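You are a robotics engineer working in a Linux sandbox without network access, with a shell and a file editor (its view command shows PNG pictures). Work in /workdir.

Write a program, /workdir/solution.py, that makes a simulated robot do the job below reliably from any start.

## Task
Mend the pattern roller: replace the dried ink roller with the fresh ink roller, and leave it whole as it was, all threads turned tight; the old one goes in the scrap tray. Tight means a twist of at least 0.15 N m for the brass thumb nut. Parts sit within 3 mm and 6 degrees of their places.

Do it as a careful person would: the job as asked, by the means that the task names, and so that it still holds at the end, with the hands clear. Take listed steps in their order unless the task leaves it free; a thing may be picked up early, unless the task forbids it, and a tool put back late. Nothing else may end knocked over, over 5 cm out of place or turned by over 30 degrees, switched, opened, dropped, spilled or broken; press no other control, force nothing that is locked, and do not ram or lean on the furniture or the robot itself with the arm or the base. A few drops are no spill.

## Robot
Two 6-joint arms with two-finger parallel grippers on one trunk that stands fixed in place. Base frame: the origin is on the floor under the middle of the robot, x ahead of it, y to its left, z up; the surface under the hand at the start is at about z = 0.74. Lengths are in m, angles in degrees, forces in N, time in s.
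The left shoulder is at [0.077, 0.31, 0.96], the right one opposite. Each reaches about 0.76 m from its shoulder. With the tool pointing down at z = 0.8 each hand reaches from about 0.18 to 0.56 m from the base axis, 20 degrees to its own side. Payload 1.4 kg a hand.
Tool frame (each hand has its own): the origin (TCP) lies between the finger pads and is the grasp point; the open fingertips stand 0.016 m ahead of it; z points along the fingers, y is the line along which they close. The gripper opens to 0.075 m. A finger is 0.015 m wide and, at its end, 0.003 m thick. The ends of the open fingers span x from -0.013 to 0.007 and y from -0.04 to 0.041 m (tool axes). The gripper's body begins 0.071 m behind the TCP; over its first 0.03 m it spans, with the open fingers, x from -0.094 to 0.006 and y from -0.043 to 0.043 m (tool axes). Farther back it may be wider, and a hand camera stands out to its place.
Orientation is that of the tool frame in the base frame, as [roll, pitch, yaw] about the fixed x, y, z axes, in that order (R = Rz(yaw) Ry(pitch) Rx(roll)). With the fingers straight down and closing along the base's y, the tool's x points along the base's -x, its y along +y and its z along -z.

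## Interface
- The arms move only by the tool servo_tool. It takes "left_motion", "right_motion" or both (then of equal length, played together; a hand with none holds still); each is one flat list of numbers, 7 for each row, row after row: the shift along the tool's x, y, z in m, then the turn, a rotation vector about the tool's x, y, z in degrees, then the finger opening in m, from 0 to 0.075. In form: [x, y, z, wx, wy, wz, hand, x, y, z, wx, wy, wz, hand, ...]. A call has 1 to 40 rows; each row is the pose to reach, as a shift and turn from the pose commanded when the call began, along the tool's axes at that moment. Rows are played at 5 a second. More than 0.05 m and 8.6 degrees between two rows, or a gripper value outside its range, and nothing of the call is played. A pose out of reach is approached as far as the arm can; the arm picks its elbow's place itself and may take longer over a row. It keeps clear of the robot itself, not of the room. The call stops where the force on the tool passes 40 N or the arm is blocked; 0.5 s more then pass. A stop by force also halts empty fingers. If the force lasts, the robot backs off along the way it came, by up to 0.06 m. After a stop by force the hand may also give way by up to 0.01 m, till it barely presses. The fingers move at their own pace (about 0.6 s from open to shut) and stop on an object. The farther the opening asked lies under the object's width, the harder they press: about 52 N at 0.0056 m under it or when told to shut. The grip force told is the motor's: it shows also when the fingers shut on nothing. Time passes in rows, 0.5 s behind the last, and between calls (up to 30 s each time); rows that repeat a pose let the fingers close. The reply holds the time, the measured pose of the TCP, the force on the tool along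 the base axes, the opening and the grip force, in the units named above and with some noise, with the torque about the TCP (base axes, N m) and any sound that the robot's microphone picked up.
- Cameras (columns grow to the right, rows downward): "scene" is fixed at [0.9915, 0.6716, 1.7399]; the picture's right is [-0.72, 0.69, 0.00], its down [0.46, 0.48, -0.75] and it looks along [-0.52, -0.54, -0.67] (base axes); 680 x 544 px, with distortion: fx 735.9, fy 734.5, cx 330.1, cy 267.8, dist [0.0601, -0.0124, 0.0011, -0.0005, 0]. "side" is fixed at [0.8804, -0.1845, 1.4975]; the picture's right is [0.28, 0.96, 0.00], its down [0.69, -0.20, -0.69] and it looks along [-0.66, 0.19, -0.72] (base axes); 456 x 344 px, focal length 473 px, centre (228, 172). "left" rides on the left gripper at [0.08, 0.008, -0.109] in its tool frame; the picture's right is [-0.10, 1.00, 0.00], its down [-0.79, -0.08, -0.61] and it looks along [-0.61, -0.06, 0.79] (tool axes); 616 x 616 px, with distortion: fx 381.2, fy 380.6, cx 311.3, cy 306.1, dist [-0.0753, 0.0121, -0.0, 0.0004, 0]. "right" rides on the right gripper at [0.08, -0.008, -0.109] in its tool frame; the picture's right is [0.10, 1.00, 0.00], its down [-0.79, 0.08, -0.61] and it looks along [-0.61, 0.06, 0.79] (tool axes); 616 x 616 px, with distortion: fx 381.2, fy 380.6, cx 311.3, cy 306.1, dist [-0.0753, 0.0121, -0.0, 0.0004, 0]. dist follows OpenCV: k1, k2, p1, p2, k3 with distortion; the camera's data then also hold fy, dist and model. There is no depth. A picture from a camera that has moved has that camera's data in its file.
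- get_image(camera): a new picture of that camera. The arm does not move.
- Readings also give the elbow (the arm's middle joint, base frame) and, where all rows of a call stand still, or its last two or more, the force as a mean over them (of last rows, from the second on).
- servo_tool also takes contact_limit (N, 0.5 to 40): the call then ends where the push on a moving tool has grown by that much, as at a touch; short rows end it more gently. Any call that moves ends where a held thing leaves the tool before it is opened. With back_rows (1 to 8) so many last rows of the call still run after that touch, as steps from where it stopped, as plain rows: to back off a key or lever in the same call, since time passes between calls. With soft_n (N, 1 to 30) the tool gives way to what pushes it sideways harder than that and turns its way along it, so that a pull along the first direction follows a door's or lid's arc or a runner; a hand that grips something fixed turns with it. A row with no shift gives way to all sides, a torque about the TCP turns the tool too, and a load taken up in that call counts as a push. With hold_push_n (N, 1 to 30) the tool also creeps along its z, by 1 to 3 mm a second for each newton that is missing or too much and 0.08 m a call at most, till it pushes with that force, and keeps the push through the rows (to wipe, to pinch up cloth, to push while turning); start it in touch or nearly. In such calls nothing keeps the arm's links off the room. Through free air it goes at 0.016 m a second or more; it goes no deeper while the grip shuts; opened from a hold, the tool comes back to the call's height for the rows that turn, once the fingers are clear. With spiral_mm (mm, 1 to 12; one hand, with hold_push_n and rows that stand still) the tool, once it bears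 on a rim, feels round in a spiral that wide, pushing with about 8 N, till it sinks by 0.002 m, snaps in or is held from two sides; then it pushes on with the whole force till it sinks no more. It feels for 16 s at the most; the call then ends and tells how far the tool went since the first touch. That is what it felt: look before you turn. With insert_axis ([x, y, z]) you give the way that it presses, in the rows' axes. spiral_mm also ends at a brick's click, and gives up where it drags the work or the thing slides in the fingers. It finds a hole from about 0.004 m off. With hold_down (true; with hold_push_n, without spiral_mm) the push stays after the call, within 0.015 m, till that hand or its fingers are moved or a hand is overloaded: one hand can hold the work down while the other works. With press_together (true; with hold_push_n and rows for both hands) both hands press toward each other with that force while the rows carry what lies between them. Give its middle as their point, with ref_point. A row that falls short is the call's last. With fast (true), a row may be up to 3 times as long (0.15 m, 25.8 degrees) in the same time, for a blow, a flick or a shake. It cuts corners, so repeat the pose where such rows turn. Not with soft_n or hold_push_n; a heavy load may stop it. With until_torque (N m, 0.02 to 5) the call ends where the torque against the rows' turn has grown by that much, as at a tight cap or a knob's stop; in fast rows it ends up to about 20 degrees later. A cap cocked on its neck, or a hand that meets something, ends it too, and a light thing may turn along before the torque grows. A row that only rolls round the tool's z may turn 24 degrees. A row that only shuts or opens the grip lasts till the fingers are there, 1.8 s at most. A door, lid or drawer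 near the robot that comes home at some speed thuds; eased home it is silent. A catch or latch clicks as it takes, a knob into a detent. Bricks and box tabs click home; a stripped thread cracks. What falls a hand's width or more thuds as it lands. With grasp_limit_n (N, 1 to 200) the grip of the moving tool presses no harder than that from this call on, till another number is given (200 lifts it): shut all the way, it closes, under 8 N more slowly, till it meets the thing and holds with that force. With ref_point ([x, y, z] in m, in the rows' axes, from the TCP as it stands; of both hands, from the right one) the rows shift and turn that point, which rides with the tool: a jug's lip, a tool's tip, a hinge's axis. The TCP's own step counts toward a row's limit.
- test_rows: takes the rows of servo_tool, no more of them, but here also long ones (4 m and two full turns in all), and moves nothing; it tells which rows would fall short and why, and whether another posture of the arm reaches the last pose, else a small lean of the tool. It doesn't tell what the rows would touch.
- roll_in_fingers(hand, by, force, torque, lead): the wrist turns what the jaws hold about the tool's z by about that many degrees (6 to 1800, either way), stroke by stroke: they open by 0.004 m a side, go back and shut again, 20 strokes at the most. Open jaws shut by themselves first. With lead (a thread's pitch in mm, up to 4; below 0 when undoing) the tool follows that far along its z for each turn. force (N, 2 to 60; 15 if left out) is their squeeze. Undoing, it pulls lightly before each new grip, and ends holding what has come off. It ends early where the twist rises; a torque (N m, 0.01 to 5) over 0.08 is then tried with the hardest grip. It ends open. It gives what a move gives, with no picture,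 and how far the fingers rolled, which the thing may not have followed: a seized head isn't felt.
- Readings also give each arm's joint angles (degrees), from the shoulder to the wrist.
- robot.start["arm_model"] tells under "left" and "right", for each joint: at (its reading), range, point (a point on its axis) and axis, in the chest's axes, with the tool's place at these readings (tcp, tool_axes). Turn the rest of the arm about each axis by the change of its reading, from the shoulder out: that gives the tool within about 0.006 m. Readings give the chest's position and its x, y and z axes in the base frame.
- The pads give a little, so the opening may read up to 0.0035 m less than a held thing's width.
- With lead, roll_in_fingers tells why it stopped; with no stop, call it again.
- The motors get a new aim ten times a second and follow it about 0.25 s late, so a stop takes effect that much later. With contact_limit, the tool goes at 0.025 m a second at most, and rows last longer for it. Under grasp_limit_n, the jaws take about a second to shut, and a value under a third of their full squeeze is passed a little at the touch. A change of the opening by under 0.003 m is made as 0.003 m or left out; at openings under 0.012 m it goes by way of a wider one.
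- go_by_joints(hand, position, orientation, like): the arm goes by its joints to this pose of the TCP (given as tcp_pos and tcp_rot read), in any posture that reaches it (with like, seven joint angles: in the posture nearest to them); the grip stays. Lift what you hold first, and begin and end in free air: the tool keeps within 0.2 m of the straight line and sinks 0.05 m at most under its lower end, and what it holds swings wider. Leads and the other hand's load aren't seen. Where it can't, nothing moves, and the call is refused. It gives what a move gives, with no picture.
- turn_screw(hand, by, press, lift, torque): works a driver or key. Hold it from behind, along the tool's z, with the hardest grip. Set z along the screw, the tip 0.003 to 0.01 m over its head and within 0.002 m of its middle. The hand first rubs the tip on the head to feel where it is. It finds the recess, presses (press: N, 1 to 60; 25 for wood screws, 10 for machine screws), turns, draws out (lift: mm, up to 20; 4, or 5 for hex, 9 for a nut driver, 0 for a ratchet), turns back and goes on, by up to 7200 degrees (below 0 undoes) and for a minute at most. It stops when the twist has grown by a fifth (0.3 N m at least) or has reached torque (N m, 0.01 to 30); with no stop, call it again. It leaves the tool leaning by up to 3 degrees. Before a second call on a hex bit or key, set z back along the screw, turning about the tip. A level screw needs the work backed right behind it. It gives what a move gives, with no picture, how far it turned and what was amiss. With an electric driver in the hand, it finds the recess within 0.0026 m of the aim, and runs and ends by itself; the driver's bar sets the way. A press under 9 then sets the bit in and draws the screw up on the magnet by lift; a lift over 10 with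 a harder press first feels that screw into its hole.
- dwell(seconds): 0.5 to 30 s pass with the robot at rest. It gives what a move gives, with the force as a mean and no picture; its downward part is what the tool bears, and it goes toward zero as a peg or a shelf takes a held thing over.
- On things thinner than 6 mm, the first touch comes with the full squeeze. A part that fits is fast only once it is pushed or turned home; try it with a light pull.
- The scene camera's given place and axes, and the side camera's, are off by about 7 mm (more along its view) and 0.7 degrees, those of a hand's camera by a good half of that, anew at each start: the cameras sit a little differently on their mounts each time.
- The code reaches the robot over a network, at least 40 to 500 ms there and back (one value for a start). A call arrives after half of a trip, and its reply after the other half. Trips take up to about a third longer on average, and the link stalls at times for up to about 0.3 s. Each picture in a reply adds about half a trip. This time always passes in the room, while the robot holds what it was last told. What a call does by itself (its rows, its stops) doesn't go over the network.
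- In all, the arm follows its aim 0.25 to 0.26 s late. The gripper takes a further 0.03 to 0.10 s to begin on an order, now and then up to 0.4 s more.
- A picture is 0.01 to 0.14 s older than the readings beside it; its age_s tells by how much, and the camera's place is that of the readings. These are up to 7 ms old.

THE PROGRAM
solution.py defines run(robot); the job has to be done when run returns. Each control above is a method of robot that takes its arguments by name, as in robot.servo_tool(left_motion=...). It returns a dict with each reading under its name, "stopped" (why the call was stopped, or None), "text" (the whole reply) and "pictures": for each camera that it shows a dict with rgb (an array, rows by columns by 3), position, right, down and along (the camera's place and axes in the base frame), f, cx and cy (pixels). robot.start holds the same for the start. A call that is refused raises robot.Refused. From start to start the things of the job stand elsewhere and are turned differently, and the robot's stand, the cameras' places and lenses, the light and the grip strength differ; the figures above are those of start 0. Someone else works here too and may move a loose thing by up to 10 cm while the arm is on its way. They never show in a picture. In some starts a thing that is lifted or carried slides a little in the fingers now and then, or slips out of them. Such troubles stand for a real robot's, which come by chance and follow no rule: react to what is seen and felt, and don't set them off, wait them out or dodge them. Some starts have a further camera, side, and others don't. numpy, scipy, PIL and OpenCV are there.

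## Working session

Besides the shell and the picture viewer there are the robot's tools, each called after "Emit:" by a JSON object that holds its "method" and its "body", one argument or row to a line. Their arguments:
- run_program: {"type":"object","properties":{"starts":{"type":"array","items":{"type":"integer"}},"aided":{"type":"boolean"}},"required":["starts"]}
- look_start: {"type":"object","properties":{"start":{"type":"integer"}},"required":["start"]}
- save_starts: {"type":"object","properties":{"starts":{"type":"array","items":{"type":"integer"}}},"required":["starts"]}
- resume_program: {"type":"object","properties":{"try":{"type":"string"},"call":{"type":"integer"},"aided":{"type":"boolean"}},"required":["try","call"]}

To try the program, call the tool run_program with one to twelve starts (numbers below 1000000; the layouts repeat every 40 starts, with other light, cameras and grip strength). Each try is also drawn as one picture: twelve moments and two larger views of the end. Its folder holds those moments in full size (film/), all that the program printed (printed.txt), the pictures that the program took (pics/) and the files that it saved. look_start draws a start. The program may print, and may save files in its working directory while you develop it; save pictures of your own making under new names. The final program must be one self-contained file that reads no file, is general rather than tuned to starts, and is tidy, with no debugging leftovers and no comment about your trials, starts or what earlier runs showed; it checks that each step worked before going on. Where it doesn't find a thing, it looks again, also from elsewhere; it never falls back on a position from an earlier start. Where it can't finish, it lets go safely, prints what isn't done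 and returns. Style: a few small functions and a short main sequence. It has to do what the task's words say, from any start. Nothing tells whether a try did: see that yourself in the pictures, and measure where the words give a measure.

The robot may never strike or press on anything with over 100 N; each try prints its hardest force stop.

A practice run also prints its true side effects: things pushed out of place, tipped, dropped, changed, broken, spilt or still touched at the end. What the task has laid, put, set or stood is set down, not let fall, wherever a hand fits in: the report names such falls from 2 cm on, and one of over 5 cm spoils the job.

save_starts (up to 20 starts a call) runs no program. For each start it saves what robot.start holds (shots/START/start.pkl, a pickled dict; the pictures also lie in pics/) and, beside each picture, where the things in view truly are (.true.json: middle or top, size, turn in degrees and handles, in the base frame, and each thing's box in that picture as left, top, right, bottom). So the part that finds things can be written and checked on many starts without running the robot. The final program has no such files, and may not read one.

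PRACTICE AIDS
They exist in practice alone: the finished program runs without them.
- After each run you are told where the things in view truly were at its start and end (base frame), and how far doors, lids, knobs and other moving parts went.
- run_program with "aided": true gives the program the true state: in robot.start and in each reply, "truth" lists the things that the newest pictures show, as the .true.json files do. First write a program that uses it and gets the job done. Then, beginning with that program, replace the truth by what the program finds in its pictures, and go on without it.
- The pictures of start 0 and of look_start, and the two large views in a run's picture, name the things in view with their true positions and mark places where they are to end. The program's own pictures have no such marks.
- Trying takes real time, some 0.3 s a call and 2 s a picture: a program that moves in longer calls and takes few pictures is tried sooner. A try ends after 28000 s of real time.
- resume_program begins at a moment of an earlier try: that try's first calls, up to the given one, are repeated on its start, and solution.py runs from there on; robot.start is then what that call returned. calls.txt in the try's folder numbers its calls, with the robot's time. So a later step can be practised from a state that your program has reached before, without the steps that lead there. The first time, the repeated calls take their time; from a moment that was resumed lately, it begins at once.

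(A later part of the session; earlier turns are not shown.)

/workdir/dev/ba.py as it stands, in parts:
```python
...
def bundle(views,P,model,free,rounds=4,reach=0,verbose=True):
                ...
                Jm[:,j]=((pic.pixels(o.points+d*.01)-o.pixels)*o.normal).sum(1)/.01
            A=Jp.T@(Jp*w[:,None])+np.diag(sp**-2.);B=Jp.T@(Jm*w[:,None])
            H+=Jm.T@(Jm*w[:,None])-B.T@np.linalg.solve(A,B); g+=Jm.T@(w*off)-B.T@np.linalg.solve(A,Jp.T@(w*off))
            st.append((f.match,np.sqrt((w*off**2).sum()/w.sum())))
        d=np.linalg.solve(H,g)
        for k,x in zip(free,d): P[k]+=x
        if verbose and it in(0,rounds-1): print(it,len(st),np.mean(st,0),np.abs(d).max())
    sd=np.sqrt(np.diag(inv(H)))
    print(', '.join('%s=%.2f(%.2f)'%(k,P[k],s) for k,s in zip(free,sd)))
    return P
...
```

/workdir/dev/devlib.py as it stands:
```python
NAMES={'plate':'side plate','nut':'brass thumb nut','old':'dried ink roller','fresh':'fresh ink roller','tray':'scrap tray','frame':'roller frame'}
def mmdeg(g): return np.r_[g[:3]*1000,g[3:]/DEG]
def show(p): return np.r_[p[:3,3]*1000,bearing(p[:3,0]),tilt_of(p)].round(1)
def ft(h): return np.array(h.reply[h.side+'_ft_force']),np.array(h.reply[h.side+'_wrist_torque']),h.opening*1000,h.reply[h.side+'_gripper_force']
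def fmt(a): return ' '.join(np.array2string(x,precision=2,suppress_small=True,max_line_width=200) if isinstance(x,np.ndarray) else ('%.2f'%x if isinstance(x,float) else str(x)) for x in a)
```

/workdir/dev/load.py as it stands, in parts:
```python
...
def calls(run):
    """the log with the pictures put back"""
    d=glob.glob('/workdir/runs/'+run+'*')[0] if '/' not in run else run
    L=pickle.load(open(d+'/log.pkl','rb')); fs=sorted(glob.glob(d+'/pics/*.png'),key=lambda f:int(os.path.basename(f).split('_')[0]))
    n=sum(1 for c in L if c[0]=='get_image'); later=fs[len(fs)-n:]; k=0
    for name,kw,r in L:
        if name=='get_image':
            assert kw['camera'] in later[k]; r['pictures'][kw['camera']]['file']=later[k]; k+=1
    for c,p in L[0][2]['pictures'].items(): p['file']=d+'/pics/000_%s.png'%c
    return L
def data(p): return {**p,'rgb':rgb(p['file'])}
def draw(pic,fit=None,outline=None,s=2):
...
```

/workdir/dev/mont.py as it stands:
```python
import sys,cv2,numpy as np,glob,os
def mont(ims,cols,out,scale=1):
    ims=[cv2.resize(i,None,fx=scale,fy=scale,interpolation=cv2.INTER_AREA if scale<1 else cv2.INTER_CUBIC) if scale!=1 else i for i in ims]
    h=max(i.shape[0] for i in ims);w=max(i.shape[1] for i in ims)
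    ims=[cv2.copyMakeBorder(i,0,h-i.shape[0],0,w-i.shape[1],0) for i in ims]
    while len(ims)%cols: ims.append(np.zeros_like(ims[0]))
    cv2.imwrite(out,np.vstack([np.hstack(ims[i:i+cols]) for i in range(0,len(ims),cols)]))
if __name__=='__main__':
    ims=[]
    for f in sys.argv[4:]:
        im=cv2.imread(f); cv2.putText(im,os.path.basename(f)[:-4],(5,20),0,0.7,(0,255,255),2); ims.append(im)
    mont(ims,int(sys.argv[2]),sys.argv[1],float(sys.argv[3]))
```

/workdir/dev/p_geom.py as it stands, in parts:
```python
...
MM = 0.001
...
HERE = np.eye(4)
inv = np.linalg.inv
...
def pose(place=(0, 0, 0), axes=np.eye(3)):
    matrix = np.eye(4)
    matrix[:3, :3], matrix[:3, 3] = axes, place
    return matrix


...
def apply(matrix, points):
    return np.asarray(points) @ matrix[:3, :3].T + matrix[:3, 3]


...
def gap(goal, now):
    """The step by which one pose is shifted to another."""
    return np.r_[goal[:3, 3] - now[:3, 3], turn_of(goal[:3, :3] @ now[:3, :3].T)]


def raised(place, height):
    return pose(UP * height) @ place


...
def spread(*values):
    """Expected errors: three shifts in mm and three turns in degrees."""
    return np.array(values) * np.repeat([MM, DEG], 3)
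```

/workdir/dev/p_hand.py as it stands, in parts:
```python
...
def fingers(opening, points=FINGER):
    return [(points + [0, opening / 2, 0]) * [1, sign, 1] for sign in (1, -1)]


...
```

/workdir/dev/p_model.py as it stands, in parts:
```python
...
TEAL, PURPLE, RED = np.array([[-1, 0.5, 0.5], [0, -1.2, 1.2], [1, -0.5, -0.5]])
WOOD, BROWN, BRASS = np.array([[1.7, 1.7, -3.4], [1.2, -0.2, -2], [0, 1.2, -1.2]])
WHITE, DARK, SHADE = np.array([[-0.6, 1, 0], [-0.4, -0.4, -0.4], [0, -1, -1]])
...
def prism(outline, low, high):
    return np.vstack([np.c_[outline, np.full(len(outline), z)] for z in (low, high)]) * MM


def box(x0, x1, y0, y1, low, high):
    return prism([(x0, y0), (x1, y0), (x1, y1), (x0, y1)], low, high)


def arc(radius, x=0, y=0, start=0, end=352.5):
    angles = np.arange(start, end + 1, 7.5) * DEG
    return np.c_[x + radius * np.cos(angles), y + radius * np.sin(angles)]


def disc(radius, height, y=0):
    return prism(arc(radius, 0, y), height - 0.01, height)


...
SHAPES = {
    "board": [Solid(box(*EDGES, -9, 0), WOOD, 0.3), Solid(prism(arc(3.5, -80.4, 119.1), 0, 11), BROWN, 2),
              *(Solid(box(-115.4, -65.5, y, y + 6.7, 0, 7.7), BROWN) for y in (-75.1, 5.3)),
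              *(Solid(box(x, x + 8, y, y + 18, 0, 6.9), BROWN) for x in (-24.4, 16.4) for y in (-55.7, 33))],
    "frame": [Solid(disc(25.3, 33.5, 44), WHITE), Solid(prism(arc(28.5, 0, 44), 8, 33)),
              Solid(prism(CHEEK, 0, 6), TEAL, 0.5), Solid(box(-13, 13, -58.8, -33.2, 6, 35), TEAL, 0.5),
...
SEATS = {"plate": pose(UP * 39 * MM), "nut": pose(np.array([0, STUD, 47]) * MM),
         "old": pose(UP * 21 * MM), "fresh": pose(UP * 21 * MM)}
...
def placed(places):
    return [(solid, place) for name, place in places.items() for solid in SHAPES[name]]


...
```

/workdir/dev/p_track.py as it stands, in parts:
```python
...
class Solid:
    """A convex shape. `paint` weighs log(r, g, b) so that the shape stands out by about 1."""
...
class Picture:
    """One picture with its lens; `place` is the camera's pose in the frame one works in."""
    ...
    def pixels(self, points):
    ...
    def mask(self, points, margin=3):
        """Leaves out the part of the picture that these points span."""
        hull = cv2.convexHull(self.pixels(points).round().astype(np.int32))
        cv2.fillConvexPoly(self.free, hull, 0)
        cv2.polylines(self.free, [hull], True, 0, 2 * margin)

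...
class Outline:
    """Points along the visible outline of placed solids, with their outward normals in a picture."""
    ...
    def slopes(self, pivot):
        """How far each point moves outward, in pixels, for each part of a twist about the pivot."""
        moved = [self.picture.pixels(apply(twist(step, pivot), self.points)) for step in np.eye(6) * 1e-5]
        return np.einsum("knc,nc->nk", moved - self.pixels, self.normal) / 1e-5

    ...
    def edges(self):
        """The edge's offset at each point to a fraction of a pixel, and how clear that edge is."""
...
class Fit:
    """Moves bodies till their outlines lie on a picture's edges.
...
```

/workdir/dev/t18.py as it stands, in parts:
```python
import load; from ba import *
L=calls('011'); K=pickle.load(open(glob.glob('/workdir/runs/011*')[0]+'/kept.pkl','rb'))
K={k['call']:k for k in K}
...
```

View /workdir/v/m.png

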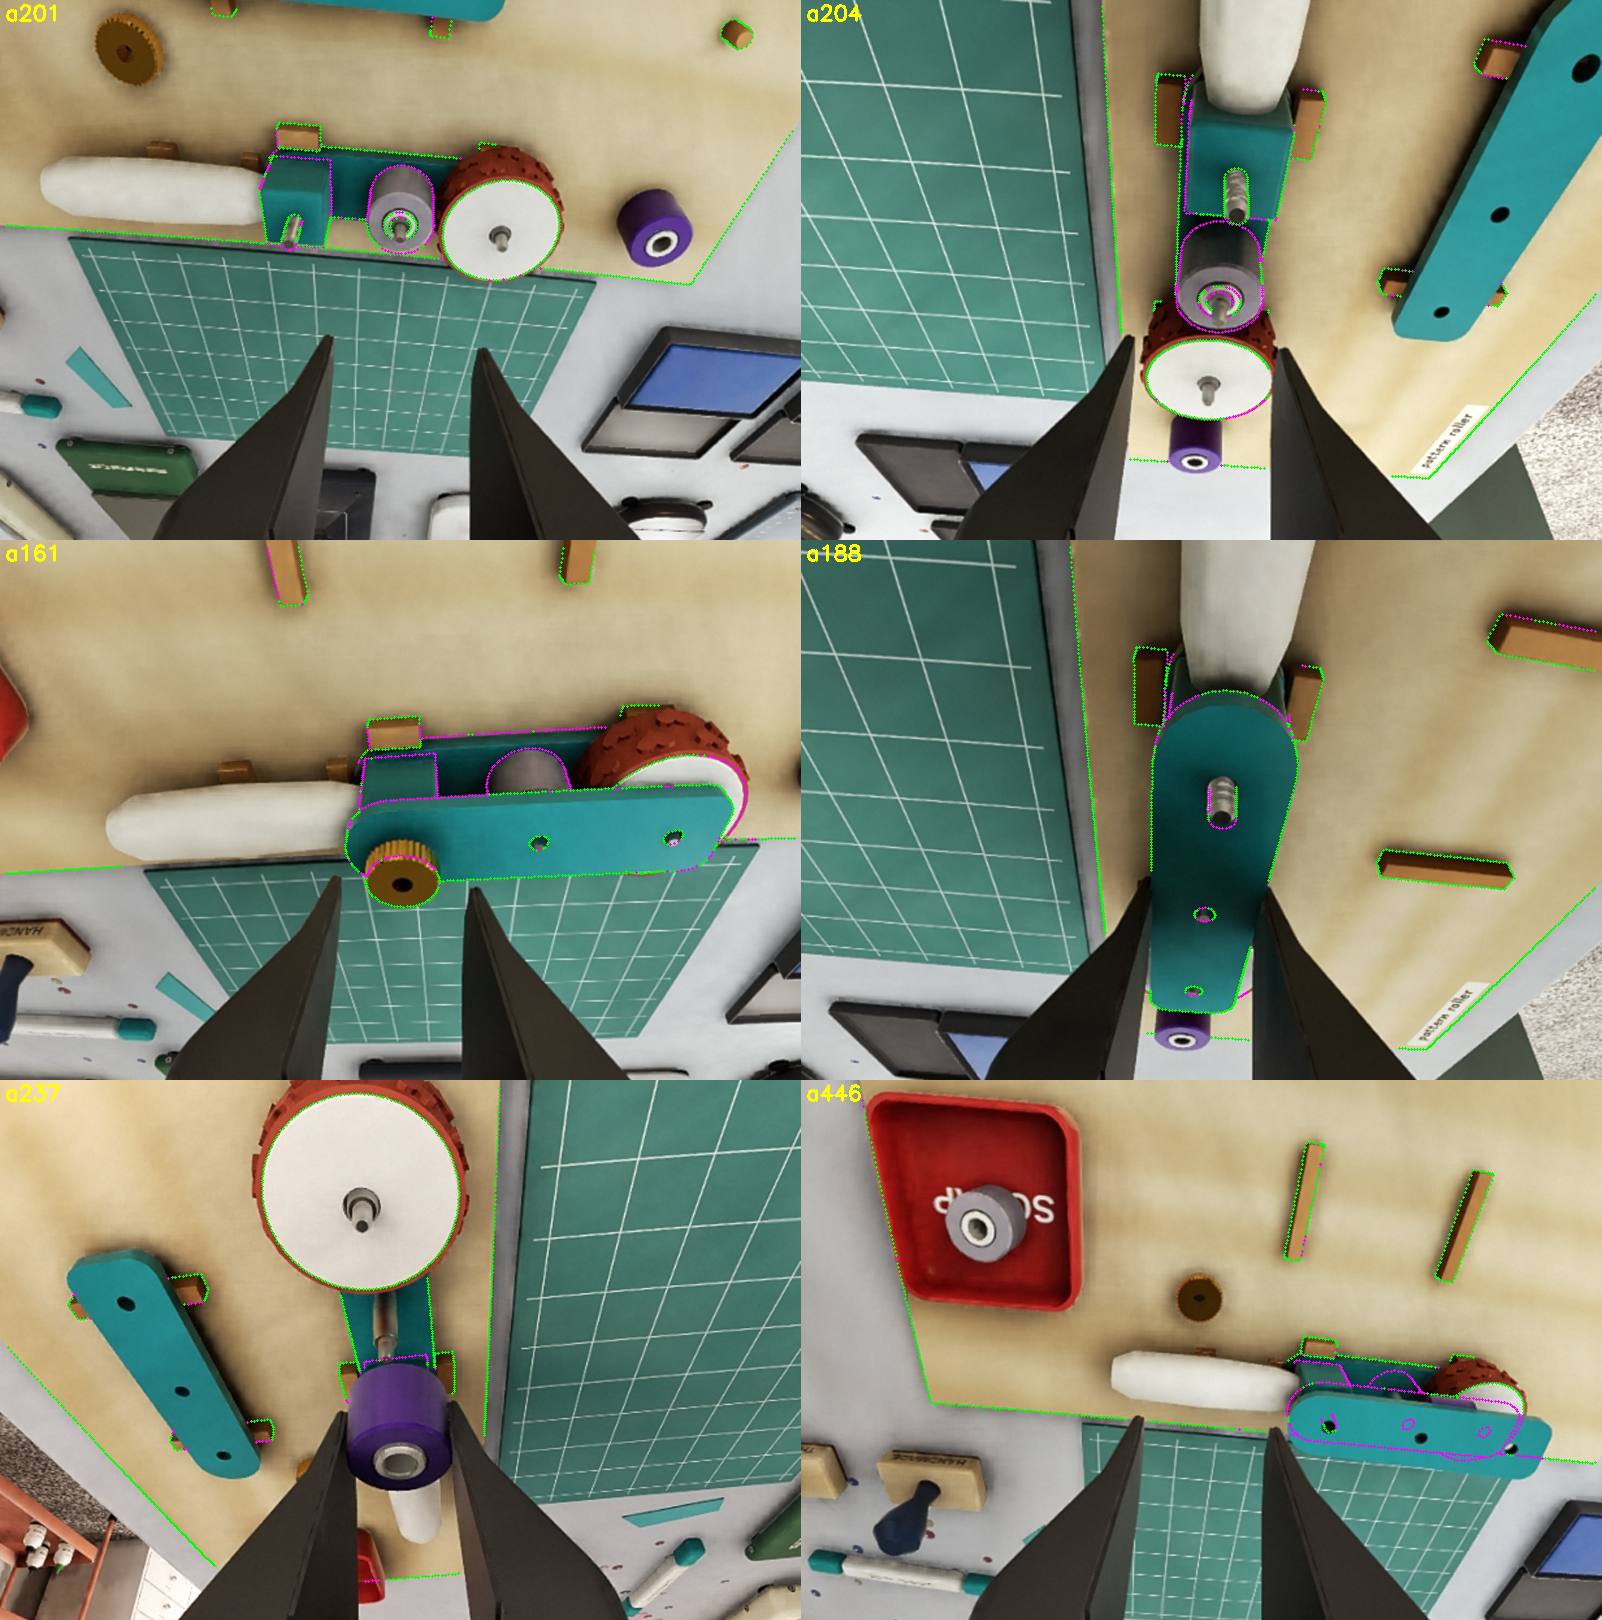

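```bash
cd /workdir; cat > dev/ba2.py <<'E'
from load import *
def getviews(run,cs=None):
    L=calls(run); K=pickle.load(open(glob.glob('/workdir/runs/'+run+'*')[0]+'/kept.pkl','rb')); V=[]
    for k in K:
        if cs is not None and not cs(k): continue
        pic=Picture(data(L[k['call']][2]['pictures'][k['side']])); pic.place=k['mount']
        for points in fingers(k['opening']): cv2.fillPoly(pic.free,[pic.pixels(points[:9]).round().astype(np.int32)],0)
        pic.free[400:]=0; pic.free=cv2.erode(pic.free,np.ones((7,7),np.uint8)); pic.place=k['cam']
        V.append(dict(pic=pic,k=k,c=k['call'],frame=k['frame']))
    return V
def ring(r,z,x=0,y=0): a=arc(r,x,y); return np.c_[a,np.full(len(a),z)]*MM
def bundle2(views,P,model,free,rounds=5):
    """model(P,v) -> list of (group,points,paint,weight); group 0 board, k>0 bodies with own play (v['bodies'][k-1]=(pose,spread))"""
    P=dict(P); sp=spread(8,8,8,3,3,3)
    for it in range(rounds):
        H=np.eye(len(free))*1/4.;g=np.zeros(len(free)); st=[]
        for v in views:
            M=sorted(model(P,v),key=lambda m:m[0]); dM=[]
            for k in free:
                Q=dict(P);Q[k]+=0.01; m=sorted(model(Q,v),key=lambda m:m[0]); dM.append([(a[1]-b[1])/0.01 for a,b in zip(m,M)])
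            SS=[Solid(*m[1:]) for m in M]; pic=v['pic']; piv=pose(v['k']['tcp'][:3,3]); B=[(piv,sp)]+v['bodies']
            others=placed(v['k']['loose'])
            def solids(): return [(s,HERE if m[0]==0 else B[m[0]][0]) for s,m in zip(SS,M)]
            f=Fit(pic,[([s for s,m in zip(solids(),M) if m[0]==i],*b) for i,b in enumerate(B)],0,others)
            if f.seen<20: continue
            pic.place=inv(f.motions[0])@pic.place; v['fit']=f
            v['bodies']=[(m@b[0],b[1]) for m,b in zip(f.motions[1:],v['bodies'])]; B=[(piv,sp)]+v['bodies']
            S=solids(); o=Outline(pic,S,others,2.5); off,clear=o.edges(); own=np.array([m[0] for m in M])[o.number]
            Jp=np.hstack([o.slopes(b[0])*((own==i)|(i==0))[:,None] for i,b in enumerate(B)]); spr=np.concatenate([b[1] for b in B])+1e-7
            cut=4 if it<rounds-3 else 2 if it<rounds-1 else 1.2
            w=o.weight*clear*(1-(off/cut).clip(-1,1)**2)**2
            Jm=np.zeros((len(off),len(free)))
            a,b,sh=o.source[:,0].astype(int),o.source[:,1].astype(int),o.source[:,2:]
            for j in range(len(free)):
                d=np.zeros((len(off),3))
                for i in range(len(M)):
                    if dM[j][i].any():
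                        s=o.number==i; d[s]=dM[j][i][a[s]]*(1-sh[s])+dM[j][i][b[s]]*sh[s]
                if d.any(): Jm[:,j]=((pic.pixels(o.points+d*.01)-o.pixels)*o.normal).sum(1)/.01
            A=Jp.T@(Jp*w[:,None])+np.diag(spr**-2.);Bm=Jp.T@(Jm*w[:,None])
            H+=Jm.T@(Jm*w[:,None])-Bm.T@np.linalg.solve(A,Bm); g+=Jm.T@(w*off)-Bm.T@np.linalg.solve(A,Jp.T@(w*off))
            st.append((f.match,np.sqrt((w*off**2).sum()/w.sum())))
        d=np.linalg.solve(H,g)
        for k,x in zip(free,d): P[k]+=x
        print(it,len(st),np.mean(st,0),np.abs(d).max(),flush=True)
    sd=np.sqrt(np.diag(inv(H)))
    print(', '.join('%s=%.2f(%.2f)'%(k,P[k],s) for k,s in zip(free,sd)))
    return P
E
cat > dev/t20.py <<'E'
from ba2 import *
V=getviews('011',lambda k:k['call'] in (5,10,12,14,21,63,100,156,159,161,166,171,176,180,182,184,188,193,198,201,204,206,208,211,225,227,229,237,239,249,265,278,304))
for v in V:
    k=v['k']; v['bodies']=[(k['frame'],spread(.6,.8,0,0,0,.4)),(k['frame'],spread(.3,.3,0,0,0,0))]
    if k['load']: v['pic'].mask(apply(k['tcp']@k['hold'],SHAPES[k['load']][0].points),6)
    pl=k['frame']@SEATS['plate'] if 'plate' in k['mounted'] else k['loose'].get('plate')
    v['plate']=pl is not None
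    if v['plate']: v['bodies'].append((pl,spread(.3,.3,0,0,0,.3))); k['loose'].pop('plate',None)
    for n in('old','nut'):
        if n in k['mounted']: k['loose'][n]=k['frame']@raised(k['mounted'][n],(n=='nut')*.0007)
P=dict(x0=-160,x1=39.8,y0=-271.2,y1=168.8,th=9,px=-80.4,py=119.1,pr=3.5,ph=11,bx0=-115.4,bx1=-65.5,b1=-75.1,b2=5.3,bw=6.7,bh=7.7,
  cx=16.4,cx0=-4e-3,cw=8,c1=-55.7,c2=33,cl=18,ch=6.9,wr=25.3,wz=33.5,wy=44,cr=8,ce=59.8,cs=-64.6,hw=16,ct=6,sy=-45,sr=3,sz=50.5,st=52.5,sq=2,ar=4,az=36,qr=2.5,qz=40,qt=42,qq=1.5,
  Cr=8,Ce=59.8,Cs=-64.6,Hw=16,Ct=3,Cb=-3,hr=3.1,hy=44,h0=0.,hs=-45,hR=3.5)
def cheek(r,e,s,hw): return np.vstack([arc(r,hw-r,e-r,0,90),arc(r,r-hw,e-r,90,180),arc(hw,0,s+hw,180,360)])
def model(P,v):
    p=type('o',(),P); k=v['k']
    M=[(0,box(p.x0,p.x1,p.y0,p.y1,-p.th,0),WOOD,.3),(0,prism(arc(p.pr,p.px,p.py),0,p.ph),BROWN,2)]
    M+=[(0,box(p.bx0,p.bx1,y,y+p.bw,0,p.bh),BROWN,1) for y in(p.b1,p.b2)]
    M+=[(0,box(x+p.cx0,x+p.cx0+p.cw,y,y+p.cl,0,p.ch),BROWN,1) for x in(-p.cx-p.cw,p.cx) for y in(p.c1,p.c2)]
    M+=[(2,disc(p.wr,p.wz,p.wy),WHITE,1),(1,prism(arc(28.5,0,44),8,33),None,1),(1,prism(cheek(p.cr,p.ce,p.cs,p.hw),0,p.ct),TEAL,.5),(1,box(-13,13,-58.8,-33.2,6,35),None,1),(1,box(-13,13,-156,-58,8,34),None,1)]
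    M+=[(1,np.vstack([ring(p.sr,36,0,p.sy),ring(p.sr,p.sz,0,p.sy),ring(p.sq,p.st,0,p.sy)]),-TEAL,1),(1,prism(arc(p.ar),6,p.az),-TEAL,1)]
    M+=[(1,np.vstack([ring(p.qr,35,0,y),ring(p.qr,p.qz,0,y),ring(p.qq,p.qt,0,y)]),c,1) for y,c in((0,-TEAL),(p.wy,1.5*DARK))]
    if v['plate']:
        M+=[(3,prism(cheek(p.Cr,p.Ce,p.Cs,p.Hw),p.Cb,p.Ct),TEAL,1)]+[(3,disc(r,p.Ct+.02,y),SHADE,2) for y,r in((p.h0,p.hr),(p.hy,p.hr),(p.hs,p.hR))[:2 if 'plate' in k['mounted'] else 3]]
    return M
P=bundle2(V,P,model,[k for k in P if k not in('y0','y1','cx0','Ct','h0','x0')],6)
pickle.dump(P,open('/tmp/P20.pkl','wb'))
for v in V: print(v['c'],round(v['fit'].match,2),mmdeg(gap(v['bodies'][0][0],HERE))[[0,1,5]],mmdeg(gap(v['bodies'][1][0],v['bodies'][0][0]))[:2],mmdeg(gap(v['bodies'][2][0],v['bodies'][0][0]))[[0,1,2,5]] if v['plate'] else '')
E
cd dev; time python3 t20.py
```

```text
0 33 [0.87 0.47] 0.9135640891607296
1 33 [0.87 0.44] 1.8201284515964493
2 33 [0.87 0.43] 1.218178477540946
3 33 [0.87 0.3 ] 0.6963996999877363
4 33 [0.87 0.29] 0.7164270004978636
5 33 [0.87 0.23] 0.41966300437067766
x1=39.69(0.04), th=8.32(0.35), px=-80.33(0.09), py=119.23(0.14), pr=3.48(0.03), ph=11.01(0.15), bx0=-115.31(0.05), bx1=-65.53(0.04), b1=-74.91(0.07), b2=5.44(0.06), bw=6.72(0.04), bh=7.67(0.06), cx=16.71(0.03), cw=7.68(0.04), c1=-55.27(0.07), c2=33.08(0.09), cl=17.63(0.05), ch=7.37(0.07), wr=25.18(0.02), wz=33.47(0.07), wy=44.01(0.08), cr=12.79(1.96), ce=55.01(1.96), cs=-64.27(0.15), hw=15.98(0.04), ct=6.89(0.28), sy=-44.65(0.14), sr=3.10(0.02), sz=51.03(0.18), st=52.81(0.30), sq=1.91(0.27), ar=4.07(0.05), az=34.49(0.43), qr=3.43(0.05), qz=36.27(0.43), qt=43.28(0.14), qq=1.80(0.07), Cr=8.08(0.08), Ce=59.73(0.04), Cs=-64.71(0.05), Hw=16.01(0.01), Cb=-3.13(0.04), hr=3.03(0.01), hy=43.75(0.04), hs=-44.73(0.06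), hR=3.43(0.03)
5 0.88 [ 0.32  1.04 -0.11] [-0.21 -1.17] [-0.18 -0.88 39.    0.08]
10 0.92 [ 0.32 -0.73 -0.35] [-0.37  0.56] [-0.3   0.84 39.    0.23]
12 0.87 [ 0.27  0.74 -0.09] [-0.27 -0.73] [-0.26 -0.42 39.    0.09]
14 0.86 [0.29 0.5  0.03] [-0.3  -0.44] [-0.31 -0.09 39.   -0.03]
21 0.85 [0.17 0.38 0.47] [-0.27 -0.37] [-0.28 -0.03 39.   -0.02]
63 0.87 [0.24 0.02 0.63] [-0.21 -0.44] [-0.27 -0.04 39.   -0.07]
100 0.83 [0.2  0.7  0.53] [-0.   -0.66] [-0.42  0.25 39.    0.27]
156 0.8 [0.29 0.88 0.56] [-0.25 -0.58] [-0.75  0.22 39.   -0.04]
159 0.87 [0.38 0.51 0.54] [-0.38 -0.28] [-0.84  0.51 39.   -0.03]
161 0.84 [0.43 0.49 0.5 ] [-0.47 -0.27] [-0.82  0.55 39.    0.07]
166 0.82 [0.46 0.6  0.46] [-0.53 -0.36] [-0.9   0.4  39.    0.05]
171 0.77 [0.52 1.07 0.54] [-1.14 -0.15] [-1.01  0.01 39.   -0.26]
176 0.75 [0.63 1.04 0.5 ] [-1.22 -0.32] [-0.95  0.01 39.   -0.08]
180 0.88 [-0.12  0.62  0.91] [-0.03 -0.57] [-0.21  0.22 39.   -0.46]
182 0.89 [0.24 0.88 0.37] [-0.47 -0.68] [-0.64  0.06 39.    0.1 ]
184 0.9 [-0.02  0.87  0.71] [-0.16 -0.78] [-0.33  0.05 39.   -0.26]
188 0.89 [0.11 0.84 0.52] [ 0.   -0.02] [-0.23  0.46 39.   -0.1 ]
193 0.83 [0.35 1.29 0.42] [-0.28 -0.43] 
198 0.89 [0.39 1.14 0.55] [-0.11 -0.08] [-89.57 -32.39  11.72  -0.46]
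201 0.87 [0.32 0.55 0.56] [-0.26 -0.12] [-89.6  -31.12  10.7   -0.56]
204 0.87 [0.   0.99 0.62] [-0.05 -0.31] [-89.34 -31.56  10.7   -0.46]
206 0.86 [-0.03  0.97  0.63] [ 0.04 -0.33] [-89.33 -31.54  10.7   -0.49]
208 0.78 [-0.09  1.11  0.68] [-0.06  0.1 ] [-89.37 -31.54  10.7   -0.64]
211 0.81 [-0.07  1.12  0.68] [0.05 0.35] [-89.35 -31.61  10.7   -0.6 ]
225 0.91 [-0.02 -0.32  0.47] [-0.01  1.03] [-89.4  -31.05  10.7   -0.23]
227 0.9 [ 0.02 -0.23  0.57] [0.08 1.11] [-89.4  -31.07  10.7   -0.36]
229 0.93 [0.43 0.8  0.6 ] [-0.3  -0.02] [-89.72 -31.77  10.7   -0.51]
237 0.95 [-0.06  0.21  0.5 ] [-0.02  0.38] [-89.51 -31.13  10.7   -0.39]
239 0.97 [-0.03  0.2   0.57] [0.02 0.42] [-89.54 -31.09  10.7   -0.5 ]
249 0.95 [0.  0.1 0.5] [0.01 0.47] [-89.53 -31.01  10.7   -0.45]
265 0.94 [ 0.15 -0.44  0.32] [0.03 0.48] [-89.71 -30.52  10.7   -0.2 ]
278 0.94 [ 0.29 -0.49  0.06] [0.01 0.42] [-89.81 -30.4   10.7    0.04]
304 0.94 [ 0.39 -0.86  0.01] [0.   0.45] [-89.95 -30.08  10.7    0.07]
real	0m50.142s
user	1m7.265s
sys	0m0.526s
```

```bash
cd /workdir; cat > dev/t21.py <<'E'
from ba2 import *
V=getviews('011',lambda k:k['call'] in (14,21,63,100,156,161,166,171,176,418,420,422))
for v in V:
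    k=v['k']; pl=k['frame']@raised(k['mounted']['nut'],.0007) if 'nut' in k['mounted'] else k['tcp']@k['hold'] if k['load'] else pose([-.0508,-.1106,.005])
    v['bodies']=[(k['frame'],spread(.6,.8,0,0,0,.4)),(pl,spread(1,1,0 if v['c']>171 else 1,0,0,0))]; k['loose'].pop('nut',None)
P=dict(R=11.8,t=4.2,rt=11,b=-2.9,rb=11,bb=-3.7,br=3.25)
def model(P,v):
    p=type('o',(),P); k=v['k']
    M=[(0,s.points,s.paint,s.weight) for s in SHAPES['board']]+[(1,s.points,s.paint if i in(0,2) else None,s.weight) for i,s in enumerate(SHAPES['frame'])]
    if 'plate' in k['mounted'] and v['c']<400: M+=[(1,s.points+[0,0,.039],s.paint,s.weight) for s in SHAPES['plate']]
    return M+[(2,np.vstack([ring(p.rt,5),ring(p.R,p.t),ring(p.R,p.b),ring(p.R-.8,p.b-.8)]),BRASS,1),(2,disc(p.br,5.02),DARK,1)]
for name,W in (('stud',V[:7]),('hand',V[7:8]),('board',V[8:])):
    print(name); bundle2(W,P,model,['R','rt','b','br'],5)
    for v in W: f=v['fit']; n=f.owner[f.outline.number]==2; print(v['c'],show(v['bodies'][1][0]),f.found[n].mean().round(2),end=' | ')
    print()
fs=[]
for v in [V[1],V[4],V[7],V[10]]:
    u,w=(v['pic'].pixels(v['bodies'][1][0][:3,3])*4).astype(int)
    cv2.imwrite('/workdir/v/a%d.png'%v['c'],draw(v['pic'],v['fit'],s=4)[w-170:w+170,u-170:u+170]); fs.append('/workdir/v/a%d.png'%v['c'])
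os.system('rm -f /workdir/v/m.png; python3 /workdir/dev/mont.py /workdir/v/m.png 4 1 '+' '.join(fs))
E
cd dev; python3 t21.py | grep -v '^[0-3] '
```

```text
stud
4 7 [0.78 0.28] 0.03237080581863294
R=11.91(0.05), rt=11.04(0.10), b=-2.53(0.10), br=3.22(0.05)
14 [ -0.2 -44.   47.5   0.    0. ] 0.77 | 21 [ -0.1 -44.1  47.9   0.5   0. ] 0.86 | 63 [ -0.1 -44.3  50.2   0.7   0. ] 0.9 | 100 [  0.1 -43.5  51.7   1.    0. ] 0.99 | 156 [ -0.2 -43.7  53.6   0.8   0. ] 0.97 | 161 [ -0.5 -44.2  53.9   0.7   0. ] 0.98 | 166 [ -0.5 -43.9  54.    0.7   0. ] 0.99 | 
hand
4 1 [0.68 0.3 ] 0.022683934579272248
R=11.43(0.43), rt=11.60(0.22), b=-3.35(0.53), br=3.34(0.11)
171 [ -51.3 -111.    31.1    0.6    2.6] 0.95 | 
board
4 4 [0.82 0.28] 0.07696991493949505
R=11.88(0.05), rt=11.11(0.13), b=-2.64(0.15), br=3.23(0.06)
176 [ -50.8 -110.6    5.     0.     0. ] 0.96 | 418 [ -50.9 -110.5    5.     0.     0. ] 0.99 | 420 [ -50.9 -110.5    5.    -0.     0. ] 0.97 | 422 [ -50.7 -110.7    5.    -0.     0. ] 0.95 | 
```

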